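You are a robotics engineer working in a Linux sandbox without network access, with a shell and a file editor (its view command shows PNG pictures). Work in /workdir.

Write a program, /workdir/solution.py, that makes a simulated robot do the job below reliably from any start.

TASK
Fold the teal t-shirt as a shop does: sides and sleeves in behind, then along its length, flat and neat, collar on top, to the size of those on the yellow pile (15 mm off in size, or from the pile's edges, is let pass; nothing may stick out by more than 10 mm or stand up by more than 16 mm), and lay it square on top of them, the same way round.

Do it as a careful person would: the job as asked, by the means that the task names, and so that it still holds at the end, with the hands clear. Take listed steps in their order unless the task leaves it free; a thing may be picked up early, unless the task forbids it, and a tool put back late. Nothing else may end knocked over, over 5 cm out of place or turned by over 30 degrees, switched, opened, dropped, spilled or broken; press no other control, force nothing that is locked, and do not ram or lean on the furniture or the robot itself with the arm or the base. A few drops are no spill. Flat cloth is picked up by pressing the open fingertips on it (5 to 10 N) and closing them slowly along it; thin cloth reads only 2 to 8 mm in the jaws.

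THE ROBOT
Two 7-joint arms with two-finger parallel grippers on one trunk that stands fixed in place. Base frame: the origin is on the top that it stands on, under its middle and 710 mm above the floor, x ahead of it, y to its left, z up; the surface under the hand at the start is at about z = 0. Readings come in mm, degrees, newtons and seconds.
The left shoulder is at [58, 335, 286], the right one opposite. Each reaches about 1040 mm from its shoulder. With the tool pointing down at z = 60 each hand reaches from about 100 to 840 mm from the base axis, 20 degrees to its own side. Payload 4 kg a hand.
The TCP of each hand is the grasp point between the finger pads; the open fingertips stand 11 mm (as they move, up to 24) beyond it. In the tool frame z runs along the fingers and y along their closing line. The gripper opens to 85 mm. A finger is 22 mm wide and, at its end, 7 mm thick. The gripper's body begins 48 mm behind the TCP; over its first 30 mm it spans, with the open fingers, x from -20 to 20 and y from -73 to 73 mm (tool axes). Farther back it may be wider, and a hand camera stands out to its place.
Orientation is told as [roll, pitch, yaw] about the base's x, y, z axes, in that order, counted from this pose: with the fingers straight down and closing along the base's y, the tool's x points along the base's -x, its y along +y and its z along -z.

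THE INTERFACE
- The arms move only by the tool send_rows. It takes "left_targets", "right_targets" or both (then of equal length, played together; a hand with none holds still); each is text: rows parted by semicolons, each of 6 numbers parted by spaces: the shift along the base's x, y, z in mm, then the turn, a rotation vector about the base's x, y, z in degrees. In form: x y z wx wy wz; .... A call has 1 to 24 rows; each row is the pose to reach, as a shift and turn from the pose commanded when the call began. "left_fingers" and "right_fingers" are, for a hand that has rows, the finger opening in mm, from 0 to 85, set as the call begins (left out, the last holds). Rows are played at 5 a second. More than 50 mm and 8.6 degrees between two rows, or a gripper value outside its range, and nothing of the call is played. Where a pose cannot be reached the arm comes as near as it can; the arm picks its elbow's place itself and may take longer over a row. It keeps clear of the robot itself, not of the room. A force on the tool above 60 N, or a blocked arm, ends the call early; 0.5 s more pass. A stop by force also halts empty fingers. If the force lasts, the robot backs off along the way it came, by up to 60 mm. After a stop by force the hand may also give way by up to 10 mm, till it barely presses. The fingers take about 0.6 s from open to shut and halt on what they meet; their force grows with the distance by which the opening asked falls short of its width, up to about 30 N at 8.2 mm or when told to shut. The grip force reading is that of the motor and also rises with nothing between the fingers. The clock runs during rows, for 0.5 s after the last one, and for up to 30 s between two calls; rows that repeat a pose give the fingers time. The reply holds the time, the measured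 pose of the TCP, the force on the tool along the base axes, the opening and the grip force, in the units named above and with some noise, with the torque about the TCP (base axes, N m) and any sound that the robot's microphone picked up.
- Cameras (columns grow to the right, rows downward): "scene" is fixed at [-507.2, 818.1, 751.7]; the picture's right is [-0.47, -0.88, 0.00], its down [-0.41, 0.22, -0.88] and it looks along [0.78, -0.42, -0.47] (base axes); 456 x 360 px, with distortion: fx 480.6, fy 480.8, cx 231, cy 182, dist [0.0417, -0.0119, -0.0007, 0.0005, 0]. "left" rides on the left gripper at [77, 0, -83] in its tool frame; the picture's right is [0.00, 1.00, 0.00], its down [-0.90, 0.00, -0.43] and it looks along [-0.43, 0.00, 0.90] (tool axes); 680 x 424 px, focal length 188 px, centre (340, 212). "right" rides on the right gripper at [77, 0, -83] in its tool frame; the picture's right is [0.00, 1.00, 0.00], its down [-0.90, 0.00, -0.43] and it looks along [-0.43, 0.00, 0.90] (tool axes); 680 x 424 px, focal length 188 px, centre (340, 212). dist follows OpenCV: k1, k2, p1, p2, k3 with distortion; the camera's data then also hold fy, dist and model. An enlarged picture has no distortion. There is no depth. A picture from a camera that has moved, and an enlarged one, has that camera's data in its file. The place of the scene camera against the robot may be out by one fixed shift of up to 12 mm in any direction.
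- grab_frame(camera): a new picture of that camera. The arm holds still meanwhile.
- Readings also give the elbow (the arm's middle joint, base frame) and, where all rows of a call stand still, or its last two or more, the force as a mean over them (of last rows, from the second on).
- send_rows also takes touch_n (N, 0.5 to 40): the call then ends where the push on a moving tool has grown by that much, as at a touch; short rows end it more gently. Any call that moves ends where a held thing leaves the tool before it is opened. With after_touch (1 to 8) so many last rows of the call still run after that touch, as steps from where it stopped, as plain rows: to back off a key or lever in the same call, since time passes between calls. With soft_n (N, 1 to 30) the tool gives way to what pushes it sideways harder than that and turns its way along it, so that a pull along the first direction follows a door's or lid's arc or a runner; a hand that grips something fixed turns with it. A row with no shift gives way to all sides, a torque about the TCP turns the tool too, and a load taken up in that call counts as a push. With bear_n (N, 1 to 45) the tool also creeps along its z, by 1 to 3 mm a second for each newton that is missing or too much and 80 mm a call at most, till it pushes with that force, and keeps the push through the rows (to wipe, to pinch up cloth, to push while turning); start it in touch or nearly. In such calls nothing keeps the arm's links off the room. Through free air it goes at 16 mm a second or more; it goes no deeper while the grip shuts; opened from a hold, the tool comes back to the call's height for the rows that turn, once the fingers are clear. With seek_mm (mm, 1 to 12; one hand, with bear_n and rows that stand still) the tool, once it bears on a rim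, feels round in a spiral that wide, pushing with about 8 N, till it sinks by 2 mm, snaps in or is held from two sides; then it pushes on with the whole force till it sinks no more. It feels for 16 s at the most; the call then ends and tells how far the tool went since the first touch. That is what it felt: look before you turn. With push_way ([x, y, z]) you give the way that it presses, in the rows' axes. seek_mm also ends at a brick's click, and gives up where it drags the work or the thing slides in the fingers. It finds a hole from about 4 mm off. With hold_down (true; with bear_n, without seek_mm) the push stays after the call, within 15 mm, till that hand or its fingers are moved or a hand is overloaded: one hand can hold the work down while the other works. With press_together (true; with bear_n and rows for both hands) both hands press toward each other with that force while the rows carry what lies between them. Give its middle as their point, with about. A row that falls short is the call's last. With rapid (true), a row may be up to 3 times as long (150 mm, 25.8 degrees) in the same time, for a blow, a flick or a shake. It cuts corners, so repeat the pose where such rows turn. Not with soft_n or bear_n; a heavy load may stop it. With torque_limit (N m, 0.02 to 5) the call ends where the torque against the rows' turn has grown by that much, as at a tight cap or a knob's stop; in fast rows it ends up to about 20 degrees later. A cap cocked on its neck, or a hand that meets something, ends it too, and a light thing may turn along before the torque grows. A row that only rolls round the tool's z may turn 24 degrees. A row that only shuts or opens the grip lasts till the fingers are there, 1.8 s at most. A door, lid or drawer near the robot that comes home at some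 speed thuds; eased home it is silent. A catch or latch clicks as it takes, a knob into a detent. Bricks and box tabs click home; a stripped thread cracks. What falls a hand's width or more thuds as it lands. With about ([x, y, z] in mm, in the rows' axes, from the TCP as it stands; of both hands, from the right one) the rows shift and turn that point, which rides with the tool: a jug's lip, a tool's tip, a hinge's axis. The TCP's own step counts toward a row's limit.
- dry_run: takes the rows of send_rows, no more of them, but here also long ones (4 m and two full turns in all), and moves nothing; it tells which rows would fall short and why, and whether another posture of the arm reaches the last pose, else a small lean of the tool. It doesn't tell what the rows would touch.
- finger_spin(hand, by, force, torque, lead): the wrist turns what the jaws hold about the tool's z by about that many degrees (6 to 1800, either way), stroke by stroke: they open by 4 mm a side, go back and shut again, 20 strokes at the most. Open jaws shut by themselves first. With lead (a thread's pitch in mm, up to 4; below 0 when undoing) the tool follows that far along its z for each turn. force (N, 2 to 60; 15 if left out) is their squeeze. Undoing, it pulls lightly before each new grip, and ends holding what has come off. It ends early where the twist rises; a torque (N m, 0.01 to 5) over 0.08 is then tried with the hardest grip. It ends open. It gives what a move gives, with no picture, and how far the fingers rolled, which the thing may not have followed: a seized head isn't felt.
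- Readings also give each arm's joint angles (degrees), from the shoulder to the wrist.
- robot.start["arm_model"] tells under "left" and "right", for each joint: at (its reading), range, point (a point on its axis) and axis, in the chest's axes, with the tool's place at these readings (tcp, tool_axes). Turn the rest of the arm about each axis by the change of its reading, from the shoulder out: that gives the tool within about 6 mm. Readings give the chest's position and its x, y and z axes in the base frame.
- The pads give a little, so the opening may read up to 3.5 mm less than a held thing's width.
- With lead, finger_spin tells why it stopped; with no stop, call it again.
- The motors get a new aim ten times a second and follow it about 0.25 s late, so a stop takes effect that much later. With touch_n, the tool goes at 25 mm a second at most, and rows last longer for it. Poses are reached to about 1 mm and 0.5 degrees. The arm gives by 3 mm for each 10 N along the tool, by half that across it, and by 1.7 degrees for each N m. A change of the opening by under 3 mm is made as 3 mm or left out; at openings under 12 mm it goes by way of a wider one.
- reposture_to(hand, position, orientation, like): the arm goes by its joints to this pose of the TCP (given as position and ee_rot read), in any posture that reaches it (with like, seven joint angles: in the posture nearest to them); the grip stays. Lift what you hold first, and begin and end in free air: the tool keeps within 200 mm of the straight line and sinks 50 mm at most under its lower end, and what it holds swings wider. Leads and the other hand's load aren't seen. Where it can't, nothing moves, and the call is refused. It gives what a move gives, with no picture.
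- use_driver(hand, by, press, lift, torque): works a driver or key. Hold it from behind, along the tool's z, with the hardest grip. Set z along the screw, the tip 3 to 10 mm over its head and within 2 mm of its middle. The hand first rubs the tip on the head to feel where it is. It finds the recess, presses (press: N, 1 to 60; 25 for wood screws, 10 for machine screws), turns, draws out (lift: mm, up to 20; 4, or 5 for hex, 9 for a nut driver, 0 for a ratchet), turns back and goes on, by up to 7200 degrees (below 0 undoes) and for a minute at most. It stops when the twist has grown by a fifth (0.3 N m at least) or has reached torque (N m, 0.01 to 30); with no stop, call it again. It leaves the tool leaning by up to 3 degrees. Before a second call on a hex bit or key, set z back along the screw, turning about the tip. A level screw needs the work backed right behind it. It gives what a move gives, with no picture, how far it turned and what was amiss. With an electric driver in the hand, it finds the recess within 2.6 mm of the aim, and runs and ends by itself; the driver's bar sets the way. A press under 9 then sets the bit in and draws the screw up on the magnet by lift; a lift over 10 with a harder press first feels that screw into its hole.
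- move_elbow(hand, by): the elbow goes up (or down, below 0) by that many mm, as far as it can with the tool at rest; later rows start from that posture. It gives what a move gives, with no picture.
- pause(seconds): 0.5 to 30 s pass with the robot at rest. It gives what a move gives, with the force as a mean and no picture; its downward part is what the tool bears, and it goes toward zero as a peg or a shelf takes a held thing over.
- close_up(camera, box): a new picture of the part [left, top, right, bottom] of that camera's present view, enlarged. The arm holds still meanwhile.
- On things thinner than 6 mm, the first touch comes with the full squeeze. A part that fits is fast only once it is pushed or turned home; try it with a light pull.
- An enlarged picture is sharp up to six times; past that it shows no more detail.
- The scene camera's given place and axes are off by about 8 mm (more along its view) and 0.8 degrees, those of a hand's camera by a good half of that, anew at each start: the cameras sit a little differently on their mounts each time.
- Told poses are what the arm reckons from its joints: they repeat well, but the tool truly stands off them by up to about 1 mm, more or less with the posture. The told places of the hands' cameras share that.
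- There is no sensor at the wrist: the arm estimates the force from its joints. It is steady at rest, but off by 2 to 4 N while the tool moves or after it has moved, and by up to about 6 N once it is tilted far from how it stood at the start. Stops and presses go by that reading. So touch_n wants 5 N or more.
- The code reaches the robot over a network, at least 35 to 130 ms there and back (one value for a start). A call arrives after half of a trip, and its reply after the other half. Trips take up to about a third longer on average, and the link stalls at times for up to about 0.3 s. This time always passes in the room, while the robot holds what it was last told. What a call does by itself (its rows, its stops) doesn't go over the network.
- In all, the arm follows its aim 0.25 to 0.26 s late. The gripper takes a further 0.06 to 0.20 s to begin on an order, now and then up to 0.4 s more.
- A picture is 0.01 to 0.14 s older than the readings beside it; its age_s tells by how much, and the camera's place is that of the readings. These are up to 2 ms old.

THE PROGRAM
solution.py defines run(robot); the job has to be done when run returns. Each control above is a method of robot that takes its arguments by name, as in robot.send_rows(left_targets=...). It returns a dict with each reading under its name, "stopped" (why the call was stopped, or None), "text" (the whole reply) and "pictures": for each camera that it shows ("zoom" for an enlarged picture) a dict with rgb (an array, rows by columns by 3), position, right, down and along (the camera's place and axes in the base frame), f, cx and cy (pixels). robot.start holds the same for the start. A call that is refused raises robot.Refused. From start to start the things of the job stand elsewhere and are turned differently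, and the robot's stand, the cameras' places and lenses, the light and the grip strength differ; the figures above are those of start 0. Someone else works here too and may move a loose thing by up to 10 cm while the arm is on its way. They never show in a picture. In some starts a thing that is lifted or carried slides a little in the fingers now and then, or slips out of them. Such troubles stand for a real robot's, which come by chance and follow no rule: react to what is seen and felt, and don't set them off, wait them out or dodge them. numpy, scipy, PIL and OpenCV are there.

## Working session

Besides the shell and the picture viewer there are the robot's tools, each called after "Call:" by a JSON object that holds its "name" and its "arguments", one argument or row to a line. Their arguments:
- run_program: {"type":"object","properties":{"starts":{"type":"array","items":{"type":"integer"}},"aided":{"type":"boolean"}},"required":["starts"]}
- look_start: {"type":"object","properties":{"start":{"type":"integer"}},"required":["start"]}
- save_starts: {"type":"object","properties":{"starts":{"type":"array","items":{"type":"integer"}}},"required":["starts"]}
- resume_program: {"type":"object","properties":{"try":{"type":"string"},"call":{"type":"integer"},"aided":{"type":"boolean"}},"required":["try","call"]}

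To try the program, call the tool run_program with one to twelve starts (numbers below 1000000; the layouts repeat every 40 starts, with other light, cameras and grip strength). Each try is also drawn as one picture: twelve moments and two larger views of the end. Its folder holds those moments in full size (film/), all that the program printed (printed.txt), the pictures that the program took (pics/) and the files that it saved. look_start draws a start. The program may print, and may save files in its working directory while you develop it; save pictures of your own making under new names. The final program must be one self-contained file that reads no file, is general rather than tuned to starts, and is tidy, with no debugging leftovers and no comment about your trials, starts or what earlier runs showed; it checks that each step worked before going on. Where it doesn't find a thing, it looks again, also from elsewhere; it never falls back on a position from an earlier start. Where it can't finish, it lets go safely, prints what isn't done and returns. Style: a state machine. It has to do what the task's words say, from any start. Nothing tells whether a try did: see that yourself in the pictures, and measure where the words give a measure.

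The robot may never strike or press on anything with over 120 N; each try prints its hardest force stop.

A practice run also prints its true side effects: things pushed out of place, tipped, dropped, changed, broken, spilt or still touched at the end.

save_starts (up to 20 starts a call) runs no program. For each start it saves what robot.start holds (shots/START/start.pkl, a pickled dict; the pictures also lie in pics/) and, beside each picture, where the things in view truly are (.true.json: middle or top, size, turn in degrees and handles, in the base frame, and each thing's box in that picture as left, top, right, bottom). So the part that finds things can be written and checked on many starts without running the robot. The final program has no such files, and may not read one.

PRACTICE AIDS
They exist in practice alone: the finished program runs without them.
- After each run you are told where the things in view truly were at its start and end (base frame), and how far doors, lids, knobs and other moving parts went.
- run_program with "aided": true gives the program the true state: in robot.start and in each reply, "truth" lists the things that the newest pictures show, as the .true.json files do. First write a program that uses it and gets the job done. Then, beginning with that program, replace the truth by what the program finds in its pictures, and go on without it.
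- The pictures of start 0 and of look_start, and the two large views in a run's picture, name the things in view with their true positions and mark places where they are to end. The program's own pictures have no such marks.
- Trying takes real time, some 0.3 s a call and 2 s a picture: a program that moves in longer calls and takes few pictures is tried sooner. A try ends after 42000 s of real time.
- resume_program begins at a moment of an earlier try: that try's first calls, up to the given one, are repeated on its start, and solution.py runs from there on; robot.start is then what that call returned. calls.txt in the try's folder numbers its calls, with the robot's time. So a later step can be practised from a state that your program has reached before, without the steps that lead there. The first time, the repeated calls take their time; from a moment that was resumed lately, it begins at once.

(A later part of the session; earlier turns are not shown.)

View /workdir/tmp/m.png

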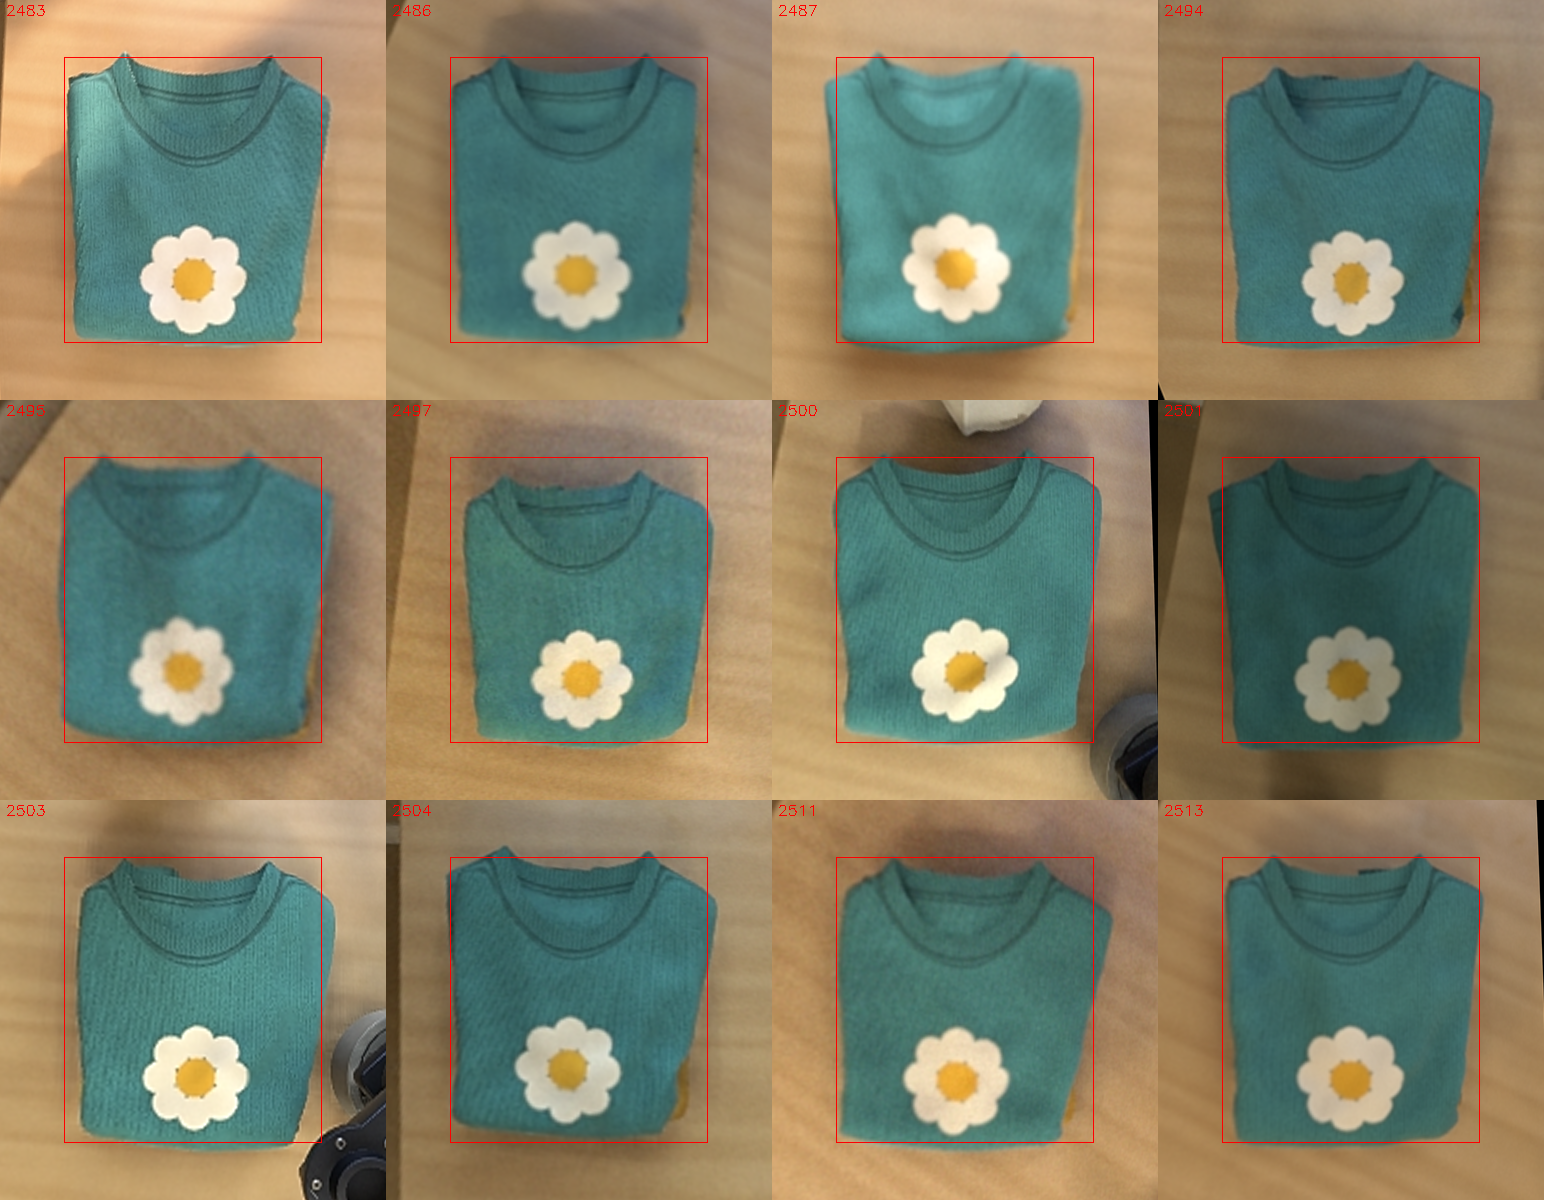

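```bash
cd /workdir; cat src/a_geometry.py src/b_arms.py src/c_plan.py
```

```text
"""Fold the teal t-shirt and lay it on the yellow pile.

The shirt lies face up, so each fold is made by pinching the crease with both hands, lifting it
and laying the loose part under. The two sides are folded on the table. The length fold is made
on the pile itself, and the packet is then patted flat and measured. A pile that both hands cannot
reach well is pushed nearer first, and pushed back afterwards. Lengths are in mm, angles in degrees.
"""
import itertools

import cv2
import numpy as np
from scipy import ndimage, optimize
from scipy.sparse import csgraph
from scipy.spatial import ConvexHull
from scipy.spatial.transform import Rotation

HANDS = ("left", "right")
X_AXIS, Y_AXIS, UP = np.eye(3)
TOOL_DOWN = np.diag([-1.0, 1.0, -1.0])


class Setback(Exception):
    """A step did not do what it should."""


# ---------------------------------------------------------------- geometry

def turn(axis, degrees):
    """Rotation matrices about one unit axis, for an angle or an array of angles."""
    skew = np.cross(np.eye(3), axis)
    angle = np.radians(np.asarray(degrees, float))[..., None, None]
    return np.eye(3) + np.sin(angle) * skew + (1 - np.cos(angle)) * (skew @ skew)


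def tool_axes(heading, roll=0.0, pitch=0.0, flip=0):
    """Tool axes for jaws that close across `heading`.

    The hand rolls about the heading, pitches about its closing line, and `flip`
    puts its camera on the other side.
    """
    return (turn(UP, heading) @ turn(X_AXIS, roll) @ turn(Y_AXIS, pitch)
            @ turn(UP, 180.0 * flip) @ TOOL_DOWN)


def wrap(degrees):
    return (degrees + 180.0) % 360.0 - 180.0


def bearing(vector):
    return float(np.degrees(np.arctan2(vector[1], vector[0])))


def other_hand(hand):
    return HANDS[hand == "left"]


def short_of(value, least):
    return np.maximum(least - value, 0.0)


class Frame:
    """A place on the table: u runs along `heading`, v to the left of it."""

    def __init__(self, origin, heading):
        self.origin = np.array([origin[0], origin[1], 0.0])
        self.heading = wrap(float(heading))
        self.axes = turn(UP, heading)

    def at(self, u, v, z=0.0):
        return self.origin + np.stack(np.broadcast_arrays(u, v, z), -1) @ self.axes.T

    def local(self, points):
        return (np.asarray(points) - self.origin) @ self.axes

    def moved(self, u, v, by=0.0):
        return Frame(self.at(u, v), self.heading + by)

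    def box(self, low, high, z=0.0):
        """The corners and the middle of a level rectangle."""
        return self.at(*np.array([*itertools.product(*zip(low, high)), np.add(low, high) / 2]).T, z)


def segment_gaps(first, second):
    """Distances between all segments of two sets, shaped (..., n, 2, 3) and (..., m, 2, 3)."""
    a, b = first[..., :, None, 0, :], second[..., None, :, 0, :]
    d, e = first[..., :, None, 1, :] - a, second[..., None, :, 1, :] - b
    r = a - b
    dd, ee, de, dr, er = (np.einsum("...i,...i", p, q)
                          for p, q in ((d, d), (e, e), (d, e), (d, r), (e, r)))
    s = np.clip((de * er - dr * ee) / (dd * ee - de * de + 1e-6), 0, 1)
    t = np.clip((de * s + er) / ee, 0, 1)
    s = np.clip((de * t - dr) / dd, 0, 1)
    return np.linalg.norm(r + s[..., None] * d - t[..., None] * e, axis=-1)


# ---------------------------------------------------------------- the arms

WRIST_LENGTH = 309.5
# Capsules round an arm: column, upper arm, forearm, wrist, camera, plug, knuckles, fingers.
LIMB_RADII = np.array([50.0, 55.0, 50.0, 45.0, 36.0, 24.0, 26.0, 20.0])
HAND_LIMBS = np.array([[[0, 0, -WRIST_LENGTH], [0, 0, -100]], [[70, 0, -100], [55, 0, -150]],
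                       [[-40, 0, -100], [-40, 0, -110]], [[0, -42, -52], [0, 42, -52]],
                       [[0, 0, -40], [0, 0, 0]]], float)
# The camera post between the arms: foot, bracket and pole.
POST_RADII = np.array([48.0, 32.0, 20.0])
POST = np.array([[[0, 0, 0], [0, 0, 40]], [[45, 0, 85], [-90, 0, 85]],
                 [[0, 0, 85], [-260, 0, 1115]]], float)


class Chain:
    """One arm's kinematics, worked out for many postures at once."""

    def __init__(self, start, hand):
        model = start["arm_model"][hand]
        chest, axes = np.array(start["chest position"], float), np.array(start["chest axes"], float)
        self.at, self.limits = np.array(model["at"], float), np.array(model["range"], float)
        self.points = np.array(model["point"]) @ axes + chest
        self.axes = np.array(model["axis"]) @ axes
        self.axes /= np.linalg.norm(self.axes, axis=1)[:, None]
        self.tcp = np.array(model["tcp"]) @ axes + chest
        self.tool = (np.array(model["tool_axes"]) @ axes).T
        self.foot = self.points[0] * [1, 1, 0]

    def forward(self, joints):
        """TCP, tool axes, and each joint's point and axis."""
        rotation, shift, points, axes = np.eye(3), np.zeros(joints.shape[:-1] + (3,)), [], []
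        for i, (point, axis) in enumerate(zip(self.points, self.axes)):
            points.append(rotation @ point + shift)
            axes.append(np.broadcast_to(rotation @ axis, shift.shape))
            rotation = rotation @ turn(axis, joints[..., i] - self.at[i])
            shift = points[-1] - rotation @ point
        return rotation @ self.tcp + shift, rotation @ self.tool, np.stack(points, -2), np.stack(axes, -2)

    def follow(self, joints, position, axes, rounds=2, swivel=None):
        """The least joint motion that reaches a pose; `swivel` fixes the upper arm's turn."""
        for _ in range(rounds):
            tcp, tool, points, pivots = self.forward(joints)
            twist = 0.5 * np.cross(tool, axes, axis=-2).sum(-1)
            error = np.concatenate([(position - tcp) / 400, twist], -1)
            jacobian = np.concatenate([np.cross(pivots, tcp[:, None] - points) / 400, pivots], -1)
            if swivel is not None:
                error = np.column_stack([error, np.radians(swivel - joints[:, 2])])
                jacobian = np.concatenate([jacobian, np.tile(np.eye(7)[:, 2:3], (len(joints), 1, 1))], -1)
            gram = jacobian.swapaxes(1, 2) @ jacobian + 1e-4 * np.eye(error.shape[1])
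            step = (jacobian @ np.linalg.solve(gram, error[..., None]))[..., 0]
            joints = joints + np.degrees(step / np.maximum(1, np.abs(step).max(1, keepdims=True) / 0.5))
        return joints

    def posture(self, position, axes, swivel):
        """Elbow-up postures for the given poses."""
        wrist = position - WRIST_LENGTH * axes[:, :, 2] - self.foot
        joints = np.tile([0.0, 35, 0, 80, 0, 55, 0], (len(axes), 1))
        joints[:, 0] = np.degrees(np.arctan2(wrist[:, 1], wrist[:, 0])) * self.axes[0, 2]
        _, tool, _, pivots = self.forward(joints)
        sine = np.einsum("ni,ni->n", np.cross(tool[:, :, 1], axes[:, :, 1]), pivots[:, 6])
        joints[:, 6] = np.degrees(np.arctan2(sine, np.einsum("ni,ni->n", tool[:, :, 1], axes[:, :, 1])))
        return wrap(self.follow(joints, position, axes, 9, swivel))

    def limbs(self, joints):
        """The end points of the arm's capsules, and its TCP."""
        tcp, tool, points, _ = self.forward(joints)
        nodes = np.stack([np.broadcast_to(self.foot, tcp.shape)] + [points[..., i, :] for i in (1, 3, 5)], -2)
        hand = tcp[..., None, None, :] + HAND_LIMBS @ tool.swapaxes(-1, -2)[..., None, :, :]
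        return np.concatenate([np.stack([nodes[..., :-1, :], nodes[..., 1:, :]], -2), hand], -3), tcp

    def clearance(self, limbs):
        """How far another arm's limbs keep from the upright line through this arm's shoulder."""
        line = self.foot + np.array([[0 * UP, 550 * UP]])
        return (segment_gaps(line, limbs) - LIMB_RADII).min((-1, -2))


class Room:
    """The space that the arms keep to: over the work and round their own feet."""

    def __init__(self, chains, things=()):
        ring = turn(UP, np.arange(0, 360, 30)) @ X_AXIS
        self.feet = [chain.foot for chain in chains.values()]
        spots = [foot + 190 * ring for foot in self.feet]
        spots += [point + margin * ring for points, margin in things for point in points]
        self.walls = ConvexHull(np.concatenate(spots)[:, :2]).equations

    def depth(self, points):
        return -(points[..., :2] @ self.walls[:, :2].T + self.walls[:, 2]).max(-1)


def arm_trouble(chain, joints, limbs, room):
    """How far postures break the margins to the joint limits, the table, the room and the post."""
    slack = np.minimum(joints - chain.limits[:, 0], chain.limits[:, 1] - joints)
    low = limbs[..., 1:7, :, 2].min(-1) - LIMB_RADII[1:7]
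    inside = room.depth(limbs[..., 1:, :, :]).min(-1) - LIMB_RADII[1:]
    post = segment_gaps(limbs[..., 1:, :, :], POST) - LIMB_RADII[1:, None] - POST_RADII
    own = segment_gaps(limbs[..., 3:, :, :], limbs[..., :2, :, :]) - LIMB_RADII[3:, None] - LIMB_RADII[:2]
    return (2 * short_of(slack, np.array([6, 6, 6, 4, 6, 6, 6])).sum(-1) + 2 * short_of(joints[..., 3], 22)
            + short_of(low.min(-1), 20) + 0.5 * short_of(inside.min(-1), 0)
            + short_of(post.min((-1, -2)), 22) + short_of(own.min((-1, -2)), 18))


def gap_between(left, right):
    return (segment_gaps(left, right) - LIMB_RADII[:, None] - LIMB_RADII).min((-1, -2))


# ---------------------------------------------------------------- planning a two-handed stroke

ARM_GAP = 22.0
SLIGHT_TROUBLE, MOST_TROUBLE = 5.0, 18.0  # How far, in mm, a move may eat into its margins.
FINGER_WIDTH = 22.0
SHUT_REACH, OPEN_REACH = 24.0, 11.0  # How far the fingertips stand beyond the TCP.
# A hand that rolls winds cloth round its fingertip, and, once it leans over the cloth, round the whole finger.
TIP_RADIUS, FINGER_RADIUS, LEANING_ROLL = 5.0, 16.0, -10.0


class Stroke:
    """The way of the fingertips: of two grips `span` apart on one crease, or of one hand if that is 0.

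    A key is (frame, z, lean, stage). The crease lies along the frame's u with its middle at the
    origin, and the cloth is laid down toward -v. `lean` raises the grip at +u over the other.
    `stage` runs from 0 (pinch) over 1 (lifted) and 2 (carried) to 3 (laid down). A hand that ends
    rolled over the laid cloth stays higher by `relief` for each degree, so that its knuckle keeps off it.
    """

    def __init__(self, span, keys, swing=0.0, relief=0.0, pitch=0.0, reach=SHUT_REACH, step=60.0):
        self.span, self.swing, self.relief, self.pitch, self.reach = span, swing, relief, pitch, reach
        table = np.array([[*frame.origin[:2], z, frame.heading, lean, stage] for frame, z, lean, stage in keys])
        table[:, 3] = np.unwrap(table[:, 3], period=360)
        rows, self.key_rows = [table[0]], [0]
        for a, b in zip(table, table[1:]):
            count = max(1, int(np.ceil(max(np.linalg.norm((b - a)[:3]) / step, abs(b - a)[3] / 6))))
            rows.extend(np.linspace(a, b, count + 1)[1:])
            self.key_rows.append(len(rows) - 1)
        rows = np.array(rows)
        self.middle, self.heading, self.lean, self.stage = rows[:, :3], rows[:, 3], rows[:, 4], rows[:, 5]

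    def poses(self, style, hand, numbers):
        """TCP positions and tool axes of one hand, for each set of `numbers`."""
        end, flip = style[hand]
        _, pitch, pitch_change, *rolls = numbers[:, :6].T if hand == "left" else numbers[:, 6:12].T
        blend = np.array([np.interp(self.stage, range(4), row) for row in np.eye(4)])
        roll = np.column_stack(rolls) @ blend[1:]
        pitch = self.pitch + pitch[:, None] + pitch_change[:, None] * np.clip(self.stage - 1, 0, 1)
        swing = np.sin(np.pi * np.clip(self.stage - 1, 0, 1))[:, None] * numbers[:, None, 12:14] * self.swing
        along = turn(UP, self.heading) @ X_AXIS * self.span + self.lean[:, None] * UP
        axes = tool_axes(self.heading, roll, pitch, flip)
        tips = self.middle + end * along / 2 + np.pad(swing, ((0, 0), (0, 0), (0, 1)))
        leaning = short_of(roll, LEANING_ROLL)
        tips += np.radians(FINGER_RADIUS * leaning - TIP_RADIUS * roll)[..., None] * (turn(UP, self.heading) @ Y_AXIS)
        tips[..., 2] += FINGER_WIDTH / 2 * np.abs(axes[..., 2, 0]) + self.relief * leaning * blend[3]
        return tips - self.reach * axes[..., 2], axes


class Plan:
    """A stroke, with the poses and postures that carry it out."""

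    def __init__(self, planner, stroke, style, numbers, room):
        self.stroke, self.style, self.numbers = stroke, style, numbers
        (self.trouble,), joints = planner.roll_out(stroke, style, numbers[None], room)
        self.cost = self.trouble + numbers ** 2 @ planner.PRICE
        self.joints = {hand: track[0] for hand, track in joints.items()}
        self.poses = {hand: list(zip(*(part[0] for part in stroke.poses(style, hand, numbers[None]))))
                      for hand in style}

    def between(self, first, last):
        """Both hands' poses after key `first`, up to key `last`."""
        rows = self.stroke.key_rows
        return {hand: poses[rows[first] + 1:rows[last] + 1] for hand, poses in self.poses.items()}


class Planner:
    """Finds how the hands must lean, and the postures to begin in, for a stroke to be within reach."""

    # For each hand: swivel, pitch, its change in the carry, and roll at stages 1 to 3. Then the carry's swing.
    SPREAD = np.array([20, 22, 8, 15, 20, 20] * 2 + [12, 12], float)
    BOUND = np.array([70, 55, 45, 50, 55, 55] * 2 + [45, 45], float)
    PRICE = np.array([0.2, 1.0, 4.0, 0.4, 1.0, 0.8] * 2 + [0.2, 0.2]) / 400

    def __init__(self, chains):
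        self.chains = chains
        self.random = np.random.default_rng(0)

    def roll_out(self, stroke, style, numbers, room):
        """Trouble along the stroke, and each hand's joints, for each set of numbers."""
        trouble, limbs, joints = 0.0, {}, {}
        for hand in style:
            chain, index = self.chains[hand], HANDS.index(hand)
            position, axes = stroke.poses(style, hand, numbers)
            track = [chain.posture(position[:, 0], axes[:, 0], numbers[:, 6 * index])]
            for row in range(1, position.shape[1]):
                track.append(chain.follow(track[-1], position[:, row], axes[:, row]))
            joints[hand] = np.stack(track, 1)
            limbs[hand], tcp = chain.limbs(joints[hand])
            haste = np.abs(np.diff(joints[hand], axis=1, prepend=joints[hand][:, :1])).max(-1)
            trouble = trouble + (arm_trouble(chain, joints[hand], limbs[hand], room)
                                 + short_of(1.5, np.linalg.norm(tcp - position, axis=-1))
                                 + short_of(22, haste))
        if len(style) == 2:
            trouble = trouble + short_of(gap_between(*limbs.values()), ARM_GAP)
        else:
            trouble = trouble + short_of(self.chains[other_hand(hand)].clearance(limbs[hand]), 110)
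        return 0.7 * trouble.max(1) + 0.6 * trouble.mean(1), joints

    def improve(self, stroke, room, search, rounds, count=70):
        """Cross-entropy search that goes on from an earlier one."""
        for _ in range(rounds):
            numbers = self.random.multivariate_normal(search["mean"], search["spread"], count)
            numbers = np.clip(np.vstack([search["best"], search["mean"], numbers]), -self.BOUND, self.BOUND)
            trouble, _ = self.roll_out(stroke, search["style"], numbers, room)
            cost = trouble + numbers ** 2 @ self.PRICE
            order = np.argsort(cost)[:count // 6]
            steps = numbers[order] - search["mean"]
            search.update(best=numbers[order[0]], cost=cost[order[0]], mean=numbers[order].mean(0),
                          spread=0.6 * search["spread"] + 0.4 * steps.T @ steps / len(order) + 0.1 * np.eye(14))

    def plan(self, stroke, room):
        if stroke.span:
            styles = [{"left": (end, left), "right": (-end, right)}
                      for end in (1, -1) for left in (0, 1) for right in (0, 1)]
        else:
            styles = [{hand: (0, flip)} for hand in HANDS for flip in (0, 1)]
        searches = [dict(style=style, best=np.zeros(14), mean=np.zeros(14), spread=np.diag(self.SPREAD ** 2))
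                    for style in styles]
        for keep, rounds in ((8, 2), (4, 4), (2, 8), (1, 16)):
            searches = searches[:keep]
            for search in searches:
                self.improve(stroke, room, search, rounds)
            searches.sort(key=lambda search: search["cost"])
            if searches[0]["cost"] < 0.05:
                break
        return Plan(self, stroke, searches[0]["style"], searches[0]["best"], room)
```

```bash
cd /workdir; cat src/d_rig.py src/e_see.py src/e_eyes.py
```

```text
# ---------------------------------------------------------------- moving the robot

ROWS_PER_CALL = 14
ARM_GIVE = 0.55  # mm for each newton along the tool
EMPTY_JAWS = 1.2
# Ways to lift an arm clear: its swing, the upper arm's rise and the elbow's bend, in degrees.
LIFTS = [(0, 14, 0), (0, 26, 18), (22, 16, 10), (-22, 16, 10), (45, 22, 18), (-45, 22, 18)]


class Rig:
    """The robot's controls, in absolute poses."""

    def __init__(self, robot):
        self.robot, self.reading, self.random = robot, robot.start, np.random.default_rng(2)
        self.chains = {hand: Chain(robot.start, hand) for hand in HANDS}
        self.aim = {hand: self.pose(hand) for hand in HANDS}
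        self.holding = set()

    def pose(self, hand):
        turned = Rotation.from_euler("xyz", self.reading[hand + "_ee_rot"], degrees=True)
        return np.array(self.reading[hand + "_position"], float), turned.as_matrix() @ TOOL_DOWN

    def joints(self, hand):
        return np.array(self.reading[hand + "_joint angles"], float)

    def opening(self, hand):
        return self.reading[hand + "_opening"]

    def row(self, hand, position, axes):
        twist = Rotation.from_matrix(axes @ self.aim[hand][1].T).as_rotvec(degrees=True)
        return " ".join(f"{value:.2f}" for value in np.r_[position - self.aim[hand][0], twist])

    def send(self, paths, fingers=None, **options):
        """One call of rows; `paths` holds a list of poses for each hand that moves."""
        for hand, path in paths.items():
            options[hand + "_targets"] = "; ".join(self.row(hand, *pose) for pose in path)
            if fingers is not None:
                options[hand + "_fingers"] = float(fingers)
        try:
            self.reading = self.robot.send_rows(**options)
            fault = self.reading["stopped"]
        except self.robot.Refused as refusal:
            self.reading, fault = self.robot.pause(seconds=0.5), str(refusal)
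        for hand, path in paths.items():
            (position, axes), (goal, turned) = self.pose(hand), path[-1]
            if "bear_n" in options:
                goal = np.r_[goal[:2], position[2] - ARM_GIVE * options["bear_n"]]
            elif not fault and np.linalg.norm(position - goal) > 15:
                fault = f"the {hand} hand fell short"
            elif np.linalg.norm(self.reading[hand + "_ft_force"]) < 4:
                goal = position
            self.aim[hand] = (position, axes) if fault else (goal, turned)
        for hand in [hand for hand in self.holding if self.opening(hand) < EMPTY_JAWS]:
            self.holding.remove(hand)
            fault = f"the cloth slipped from the {hand} hand"
        if fault:
            raise Setback(fault)

    def play(self, paths, fingers=None, step=45.0, **options):
        """Move through the poses, in rows of at most `step` mm."""
        rows = {hand: [self.aim[hand]] for hand in paths}
        for goals in zip(*paths.values()):
            legs = {}
            for hand, (position, axes) in zip(paths, goals):
                here, turned = rows[hand][-1]
                legs[hand] = here, turned, position - here, Rotation.from_matrix(axes @ turned.T).as_rotvec()
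            count = int(1 + max(max(np.linalg.norm(shift) / step, np.degrees(np.linalg.norm(twist)) / 8)
                                for _, _, shift, twist in legs.values()))
            for hand, (here, turned, shift, twist) in legs.items():
                rows[hand] += [(here + share * shift, Rotation.from_rotvec(share * twist).as_matrix() @ turned)
                               for share in np.arange(1, count + 1) / count]
        total = len(next(iter(rows.values())))
        for chunk in np.array_split(np.arange(1, total), -(-(total - 1) // ROWS_PER_CALL)):
            self.send({hand: [path[i] for i in chunk] for hand, path in rows.items()}, fingers, **options)

    def shift(self, hands, by, fingers=None, **options):
        self.play({hand: [(self.aim[hand][0] + by, self.aim[hand][1])] for hand in hands}, fingers, **options)

    def set_fingers(self, hands, opening):
        self.holding -= set(hands)
        self.send({hand: [self.aim[hand]] for hand in hands}, opening)

    def press(self, hands, force):
        self.send({hand: [(self.aim[hand][0] - depth * UP, self.aim[hand][1]) for depth in (1.5, 3, 3)]
                   for hand in hands}, bear_n=force, push_way=[0, 0, -1])

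    def pinch(self, hands, force):
        """Press the open fingertips on the cloth and close them along it."""
        self.press(hands, force)
        try:
            self.send({hand: [self.aim[hand]] for hand in hands}, 0, bear_n=force, push_way=[0, 0, -1])
        except Setback:
            self.set_fingers(hands, 0)
        self.holding |= {hand for hand in hands if self.opening(hand) > EMPTY_JAWS}

    def draw_back(self, hands):
        """Draw open fingers out of the cloth along their own length."""
        self.play({hand: [(self.aim[hand][0] - 22 * self.aim[hand][1][:, 2] + 10 * UP, self.aim[hand][1])]
                   for hand in hands})

    def postures_near(self, hand, joints, room, count):
        """`joints` and random postures like it, with their limbs and how badly each is placed."""
        swing, rise, fold, twist = self.random.uniform([-130, -10, -15, -60], [130, 50, 60, 60], (count, 4)).T
        change = np.column_stack([swing, -rise, 0 * rise, fold, 0 * rise, rise - fold, twist])
        postures = joints + np.vstack([np.zeros(7), change])
        limbs, tcp = self.chains[hand].limbs(postures)
        trouble = 2 * arm_trouble(self.chains[hand], postures, limbs, room) + short_of(tcp[:, 2], 150)
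        return postures, limbs, trouble

    def aside(self, hand, way, room, sight=None):
        """Joints for the other arm that keep it clear of a hand's limbs on their `way`, and out of its sight."""
        other = other_hand(hand)
        postures, limbs, cost = self.postures_near(other, self.joints(other), room, 500)
        cost += 2 * short_of(gap_between(limbs[:, None], way).min(1), 45)
        cost += 0.01 * np.abs(postures - postures[0]).sum(1)
        if sight is not None:
            cost += 0.5 * short_of(segment_gaps(sight, limbs[:, 1:]) - LIMB_RADII[1:], 25).max((-1, -2))
        return {other: postures[np.argmin(cost)]}

    def stops(self, hand, goal, room, extra):
        """Postures that an arm may pass through on its way to `goal`, with `extra` random ones near each end."""
        here = self.joints(hand)
        stops = [here, goal, (here + goal) / 2]
        for end in (here, goal):
            stops += [end + [swing, -rise, 0, fold, 0, rise - fold, 0] for swing, rise, fold in LIFTS]
            postures, _, trouble = self.postures_near(hand, end, room, 10 * extra)
            stops += list(postures[1:][np.argsort(trouble[1:], kind="stable")[:extra]])
        return np.array(stops)

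    def leg_troubles(self, hand, stops, room):
        """Trouble of each joint move between a hand's stops, for each stop of the other arm."""
        chain, nodes, other = self.chains[hand], stops[hand], other_hand(hand)
        share = np.linspace(0, 1, 13)[:, None]
        joints = nodes[:, None, None] * (1 - share) + nodes[None, :, None] * share
        limbs, tcp = chain.limbs(joints)
        stray = np.linalg.norm(tcp - tcp[:, :, :1] * (1 - share) - tcp[:, :, -1:] * share, axis=-1)
        floor = min(140, tcp[0, 0, 0, 2] - 3, tcp[1, 1, 0, 2] - 3)
        trouble = arm_trouble(chain, joints, limbs, room) + short_of(150, stray) + short_of(tcp[..., 2], floor)
        gaps = np.array([gap_between(limbs, still) for still in self.chains[other].limbs(stops[other])[0]])
        return (trouble + short_of(gaps, ARM_GAP))[..., 1:].max(-1)

    def route_through(self, stops, room):
        """The cheapest order of one-armed moves from each arm's first stop to its second, and its worst trouble."""
        size = len(stops["left"])
        trouble, cost = np.zeros((2,) + (size,) * 4)
        for hand in HANDS:
            legs = self.leg_troubles(hand, stops, room)
            lengths = 10 + np.abs(stops[hand][:, None] - stops[hand]).max(-1) / 20
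            for still in range(size):
                place = np.s_[:, still, :, still] if hand == "left" else np.s_[still, :, still, :]
                trouble[place], cost[place] = legs[still], lengths + 4 * legs[still]
        _, before = csgraph.dijkstra(cost.reshape(size ** 2, -1), indices=0, return_predecessors=True)
        node = tuple(int(np.abs(stops[hand][1] - stops[hand][0]).max() > 0.01) for hand in HANDS)
        moves, worst = [], 0.0
        while node != (0, 0):
            last = divmod(int(before[node[0] * size + node[1]]), size)
            moved = int(node[0] == last[0])
            moves.insert(0, (HANDS[moved], stops[HANDS[moved]][node[moved]]))
            node, worst = last, max(worst, trouble[last + node])
        return moves, worst

    def route(self, goals, room, tries=(0, 4, 4, 4)):
        """Moves that bring empty hands to the joint angles in `goals`, and the worst trouble on the way."""
        routes = []
        for extra in tries:
            stops = {hand: self.stops(hand, goals.get(hand, self.joints(hand)), room, extra) for hand in HANDS}
            routes.append(self.route_through(stops, room))
            if routes[-1][1] < SLIGHT_TROUBLE:
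                break
        return min(routes, key=lambda route: route[1])

    def travel(self, moves, trouble):
        if trouble > MOST_TROUBLE:
            raise Setback("the arms find no clear way")
        for hand, joints in moves:
            position, axes, _, _ = self.chains[hand].forward(joints)
            orientation = Rotation.from_matrix(axes @ TOOL_DOWN).as_euler("xyz", degrees=True)
            try:
                self.reading = self.robot.reposture_to(hand=hand, position=position.tolist(),
                                                       orientation=orientation.tolist(), like=joints.tolist())
            except self.robot.Refused:
                way = self.chains[hand].forward(np.linspace(self.joints(hand), joints, 13)[1:])
                self.play({hand: list(zip(*way[:2]))})
                continue
            self.aim[hand] = self.pose(hand) if self.reading["stopped"] else (position, axes)
            if self.reading["stopped"]:
                raise Setback(self.reading["stopped"])


# ---------------------------------------------------------------- reading pictures

def joined(right, left):
    """A whole outline, counter-clockwise in (u, v), from its two halves."""
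    return np.vstack([np.array(right, float) * [1, -1], left[::-1]])


# Half outlines, with u from the hem edge toward the collar.
NECK = [(388, 60), (397, 50), (389, 38), (383.5, 10)]
OPEN_SIDE = [(0, 148.5), (231, 150.5), (217, 187), (296, 236), (335, 179), (352, 146), *NECK]
FIRST_SIDE, STRIP_SIDE = [(0, 65), (385, 69), *NECK], [(0, 75), (380, 80), *NECK]
PILE_SIDE = [(0, 20), (4, 55), (10, 76), (21, 83), (156, 85), (168, 78), (180, 55), (189, 45), (183, 18)]
SHIRT, STRIP, PILE = (joined(half, half) for half in (OPEN_SIDE, STRIP_SIDE, PILE_SIDE))
HALF_FOLDED = {-1: joined(FIRST_SIDE, OPEN_SIDE), 1: joined(OPEN_SIDE, FIRST_SIDE)}
# The top shirt of the pile: its box in its own frame, its top, and the height of its visible rim.
PILE_LOW, PILE_HIGH = np.array([-3.5, -90.0]), np.array([195.5, 90.0])
PILE_MIDDLE, PILE_TOP, PILE_RIM = 96.0, 41.0, 30.0
PACKET_TOP = PILE_TOP + 13
CLEAR_ROWS = 222  # Below this row a hand camera sees its own fingers.


class View:
    """A picture, with the means to lay it flat on a level plane."""

    def __init__(self, picture, correction=np.zeros(6), clear_slope=np.inf):
        self.told = np.array(picture["position"], float), np.array([picture[n] for n in ("right", "down", "along")]).T
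        self.eye, self.axes = self.corrected(correction)
        self.focal = np.array([picture["f"], picture.get("fy", picture["f"])])
        self.centre = np.array([picture["cx"], picture["cy"]])
        self.radial = picture.get("dist", [0, 0])[:2]
        self.clear_slope = clear_slope
        self.rgb = cv2.GaussianBlur(np.asarray(picture["rgb"], np.float32), (0, 0), 0.7)

    def corrected(self, correction):
        """The camera's place and axes, given its shift and turn on the mount."""
        eye, axes = self.told
        return eye + axes @ correction[:3], axes @ Rotation.from_rotvec(correction[3:], degrees=True).as_matrix()

    def project(self, points):
        """Pixels of points, and whether they are in clear sight."""
        rays = (points - self.eye) @ self.axes
        slope = rays[..., :2] / np.maximum(rays[..., 2:], 1)
        square = np.minimum((slope ** 2).sum(-1, keepdims=True), 1)
        pixels = self.centre + self.focal * slope * (1 + self.radial[0] * square + self.radial[1] * square ** 2)
        steep = self.eye[2] - points[..., 2] > 0.3 * np.linalg.norm(rays, axis=-1)
        inside = ((pixels > 1) & (pixels < np.array(self.rgb.shape[1::-1]) - 2)).all(-1)
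        return pixels, inside & steep & (rays[..., 2] > 1) & (slope[..., 1] < self.clear_slope)

    def shades(self, points):
        """How teal and how yellow a grid of points looks, and which of them are in sight."""
        pixels, seen = self.project(points)
        red, green, blue = np.moveaxis(cv2.remap(self.rgb, pixels.astype(np.float32), None, cv2.INTER_LINEAR), -1, 0)
        light = (red + green + blue) / 3 + 8
        teal, yellow = ((green + blue) / 2 - red) / light, (green - blue) / light
        return {"teal": np.where(np.abs(yellow + 0.04) < 0.21, teal, np.minimum(teal, 0.1)),
                "yellow": np.where(np.abs(red - green - 0.3 * light) < 0.3 * light, yellow, np.minimum(yellow, 0.3)),
                "seen": seen}


class Colour:
    """The shade that marks a cloth: `sure` inside it, `edge` on its outline, `bare` beside it."""

    def __init__(self, name, sure, edge, bare):
        self.name, self.sure, self.edge, self.bare = name, sure, edge, bare


TEAL, YELLOW = Colour("teal", 0.27, 0.11, -0.07), Colour("yellow", 0.5, 0.45, 0.36)


class Sheet:
    """A level grid of points in a frame."""

    def __init__(self, frame, low, high, z, pitch):
        self.frame, self.low, self.z, self.pitch = frame, np.array(low, float), z, pitch
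        self.u, self.v = np.meshgrid(*(np.arange(a, b, pitch) for a, b in zip(low, high)), indexing="ij")
        self.points = frame.at(self.u, self.v, z)

    def at(self, rows, columns):
        return self.frame.at(self.low[0] + self.pitch * rows, self.low[1] + self.pitch * columns, self.z)


def evidence(views, sheet, colour):
    """+1 where any view shows the cloth, below 0 where they show something else, 0 where unknown."""
    cloth, bare = np.zeros((2, *sheet.u.shape), bool)
    for view in views:
        shade = view.shades(sheet.points)
        cloth |= shade["seen"] & (shade[colour.name] > colour.sure)
        bare |= shade["seen"] & (shade[colour.name] < colour.bare)
    cloth = ndimage.binary_fill_holes(ndimage.binary_opening(cloth, iterations=2))
    return np.where(cloth, 1.0, -0.4 * bare).astype(np.float32)


def best_match(votes, sheet, shape, headings=range(-180, 180, 5)):
    """The place of a shape that agrees best with the votes, the share of it seen there, and their overlap."""
    middle = (shape.min(0) + shape.max(0)) / 2
    half = int(np.linalg.norm(shape - middle, axis=1).max() / sheet.pitch) + 7
    size, padded, best = 2 * half + 1, np.pad(votes, half), (-np.inf,)
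    for heading in headings:
        corners = np.round((shape - middle) @ turn(UP, heading)[:2, :2].T / sheet.pitch + half).astype(np.int32)
        inside = cv2.fillPoly(np.zeros((size, size), np.uint8), [corners[:, ::-1].copy()], 1)
        stencil = (1.6 * inside - 0.6 * cv2.dilate(inside, np.ones((11, 11), np.uint8))).astype(np.float32)
        _, score, _, (column, row) = cv2.minMaxLoc(cv2.matchTemplate(padded, stencil, cv2.TM_CCORR))
        if score > best[0]:
            covered = padded[row:row + size, column:column + size][inside > 0]
            frame = Frame(sheet.at(row, column), sheet.frame.heading + heading).moved(*-middle)
            overlap = (covered > 0).sum() / max(1, (votes > 0).sum() + (covered < 0).sum())
            best = score, frame, (covered > 0).mean(), overlap
    return best[1:]


def trace(view, sheet, colour):
    """The outline of the largest patch of a colour where it is in clear sight, and how much of it that is."""
    shade = view.shades(sheet.points)
    cloth = ndimage.binary_opening(shade["seen"] & (shade[colour.name] > colour.edge), iterations=2)
    patches, count = ndimage.label(cloth)
    weights = ndimage.sum(shade[colour.name] > colour.sure, patches, range(count + 1))[1:]
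    if not count or weights.max() * sheet.pitch ** 2 < 4000:
        return np.zeros((0, 3)), 0.0
    patch = (patches == 1 + np.argmax(weights)).astype(np.uint8)
    columns, rows = max(cv2.findContours(patch, cv2.RETR_EXTERNAL, cv2.CHAIN_APPROX_NONE)[0], key=len)[::2, 0].T
    beside = ndimage.binary_dilation((shade["teal"] < TEAL.bare) & (patch == 0), iterations=6)
    clear = (beside & ndimage.binary_erosion(shade["seen"], iterations=3))[rows, columns]
    return sheet.at(rows[clear], columns[clear]), clear.mean()


def distances(points, shape):
    """Signed distances of (u, v) points from a shape's outline, outside being positive."""
    sides = np.roll(shape, -1, 0) - shape
    offsets = points[:, None, :2] - shape
    offsets = offsets - np.clip((offsets * sides).sum(-1) / (sides ** 2).sum(-1), 0, 1)[..., None] * sides
    nearest = np.linalg.norm(offsets, axis=-1).argmin(1)
    offset, side = offsets[np.arange(len(points)), nearest], sides[nearest]
    return np.linalg.norm(offset, axis=1) * np.sign(offset[:, 0] * side[:, 1] - offset[:, 1] * side[:, 0])


def fit_shape(outline, frame, shape):
    """The frame near `frame` in which a shape lies on an outline, and the share of the outline that fits."""
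    if len(outline) < 30:
        return frame, 0.0
    pivot = frame.moved(shape[:, 0].mean(), 0)

    def place(numbers):
        return pivot.moved(*numbers).moved(-shape[:, 0].mean(), 0)

    numbers = np.zeros(3)
    for loss, scale in (("soft_l1", 8), ("cauchy", 2)):
        numbers = optimize.least_squares(lambda x: distances(place(x).local(outline), shape), numbers,
                                         loss=loss, f_scale=scale, diff_step=1e-3, x_scale=[3, 3, 1]).x
    return place(numbers), np.mean(np.abs(distances(place(numbers).local(outline), shape)) < 7)


def fit_pile(outline, heading):
    """The frame of the pile's top shirt, whichever way round it lies, and the share of the outline that fits."""
    middle = Frame((outline.min(0) + outline.max(0)) / 2, heading)
    fits = [fit_shape(outline, middle.moved(0, 0, by).moved(-PILE_MIDDLE, 0), PILE) for by in range(0, 360, 45)]
    return min(fits, key=lambda fit: np.minimum(np.abs(distances(fit[0].local(outline), PILE)), 12).mean())


def shift_between(first, second, shape):
    """How far a shape's points lie apart in two frames, on average."""
    return np.linalg.norm(first.at(*shape.T) - second.at(*shape.T), axis=1).mean()


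def surround(shape, margin):
    """The u and v of eight points that lie `margin` outside a shape."""
    ways = (turn(UP, np.arange(22.5, 360, 45)) @ X_AXIS)[:, :2]
    return (shape[np.argmax(shape @ ways.T, 0)] + margin * ways).T


def calibrate(sightings, frame):
    """A camera's shift and turn on its mount, and the flat shirt's frame, from (view, outline) pairs."""
    rays = [(outline[::3] - view.eye) @ view.axes for view, outline in sightings]

    def misfit(numbers):
        errors = [numbers[3:] / [3, 3, 3, 0.3, 0.3, 0.3]]
        for (view, outline), own in zip(sightings, rays):
            eye, axes = view.corrected(numbers[3:])
            ways = own @ axes.T
            points = eye + ways * (outline[0, 2] - eye[2]) / ways[:, 2:]
            errors.append(0.4 * np.clip(distances(frame.moved(*numbers[:3]).local(points), SHIRT), -25, 25))
        return np.concatenate(errors)

    numbers = optimize.least_squares(misfit, np.full(9, 0.01), loss="soft_l1").x
    return numbers[3:], frame.moved(*numbers[:3])


def edge_line(points, side, low, high):
    """Offset and slope of one side's edge between u = `low` and `high`, for (u, v) points."""
    middle = (points[:, 1].min() + points[:, 1].max()) / 2
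    edge = points[(points[:, 0] > low) & (points[:, 0] < high) & (side * (points[:, 1] - middle) > 0)]
    if len(edge) < 10:
        raise Setback("an edge of the shirt is out of sight")
    return optimize.least_squares(lambda x: x[0] + x[1] * edge[:, 0] - edge[:, 1], [np.median(edge[:, 1]), 0],
                                  loss="cauchy", f_scale=2, x_scale=[100, 1]).x


# ---------------------------------------------------------------- pointing the hand cameras

class Eyes:
    """Takes pictures with the hand cameras from places where nothing is in the way."""

    def __init__(self, rig):
        self.rig, self.random = rig, np.random.default_rng(1)
        self.mount, self.lens, self.corrections = {}, {}, {}
        for hand in HANDS:
            picture, (position, axes) = rig.robot.start["pictures"][hand], rig.pose(hand)
            self.mount[hand] = ((np.array(picture["position"]) - position) @ axes,
                                axes.T @ np.array([picture[name] for name in ("right", "down", "along")]).T)
            self.lens[hand] = picture["f"], np.array([picture["cx"], picture["cy"]]), picture["rgb"].shape[1]

    def viewpoint(self, hand, points, room, unlike=()):
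        """Joints that bring all `points` into the hand's picture, and what that view costs."""
        chain, (offset, camera), (focal, centre, width) = self.rig.chains[hand], self.mount[hand], self.lens[hand]
        middle = points.mean(0)
        mean, spread = np.array([0, 0, 380, 0, 0, 0, 0.0]), np.array([110, 110, 90, 150, 18, 18, 12.0])
        numbers = self.random.normal(mean, spread, (900, 7))
        for shrink in (0.35, 0.15, 0.06, 0.0):
            axes = tool_axes(*numbers[:, 3:6].T)
            eye = middle + numbers[:, :3]
            joints = chain.posture(eye - axes @ offset, axes, numbers[:, 6])
            limbs, tcp = chain.limbs(joints)
            rays = (points - eye[:, None]) @ axes @ camera
            pixels = centre + focal * rays[..., :2] / np.maximum(rays[..., 2:], 1)
            outside = short_of(pixels, 12).sum(-1) + short_of([width - 12, CLEAR_ROWS], pixels).sum(-1)
            sight = np.stack(np.broadcast_arrays(eye[:, None], points), -2)
            hidden = short_of(segment_gaps(sight, limbs[:, :3]) - LIMB_RADII[:3], 5).max(-1).mean(-1)
            crowded = short_of(self.rig.chains[other_hand(hand)].clearance(limbs), 150)
            alike = sum(1 + np.cos(np.radians(numbers[:, 3] - yaw)) for yaw in unlike)
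            cost = (2 * arm_trouble(chain, joints, limbs, room) + np.linalg.norm(tcp + axes @ offset - eye, axis=1)
                    + short_of(tcp[:, 2], 170) + 0.6 * outside.mean(-1) + 0.1 * outside.max(-1) + hidden
                    + 0.3 * crowded + 4 * alike + 0.02 * numbers[:, 2] + 0.04 * np.hypot(*numbers[:, :2].T)
                    + 0.005 * np.abs(joints - self.rig.joints(hand)).sum(1))
            best = np.argsort(cost)[:6]
            chosen = numbers[best]
            numbers = np.vstack([chosen, self.random.normal(np.repeat(chosen, 50, 0), shrink * spread)])
        return dict(hand=hand, joints=joints[best[0]], cost=cost[best[0]], yaw=chosen[0, 3],
                    limbs=limbs[best[0]], sight=sight[best[0]])

    def face(self, points, room, hands, unlike, favour):
        """Move the better placed camera over `points`; a calibrated one may cost `favour` more."""
        options = []
        for tries in ((0,), (0, 4), (4, 4)):
            views = [self.viewpoint(hand, points, room, unlike) for hand in hands]
            for view in views:
                view["cost"] += favour * (view["hand"] not in self.corrections)
            for view in sorted(views, key=lambda view: view["cost"]):
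                goals = self.rig.aside(view["hand"], view["limbs"][None], room, view["sight"])
                moves, trouble = self.rig.route({view["hand"]: view["joints"], **goals}, room, tries)
                options.append((view["cost"] + 6 * trouble, view, moves, trouble))
                if trouble < SLIGHT_TROUBLE:
                    break
            _, view, moves, trouble = min(options, key=lambda option: option[0])
            if options[-1][-1] < SLIGHT_TROUBLE and view["hand"] in self.corrections or trouble < 1:
                break
        self.rig.travel(moves, trouble)
        return view["hand"], view["yaw"]

    def read(self, camera, picture):
        if camera not in HANDS:
            return View(picture)
        focal, centre, _ = self.lens[camera]
        return View(picture, self.corrections.get(camera, np.zeros(6)), (CLEAR_ROWS + 8 - centre[1]) / focal)

    def take(self, camera):
        return self.read(camera, self.rig.robot.grab_frame(camera=camera)["pictures"][camera])
```

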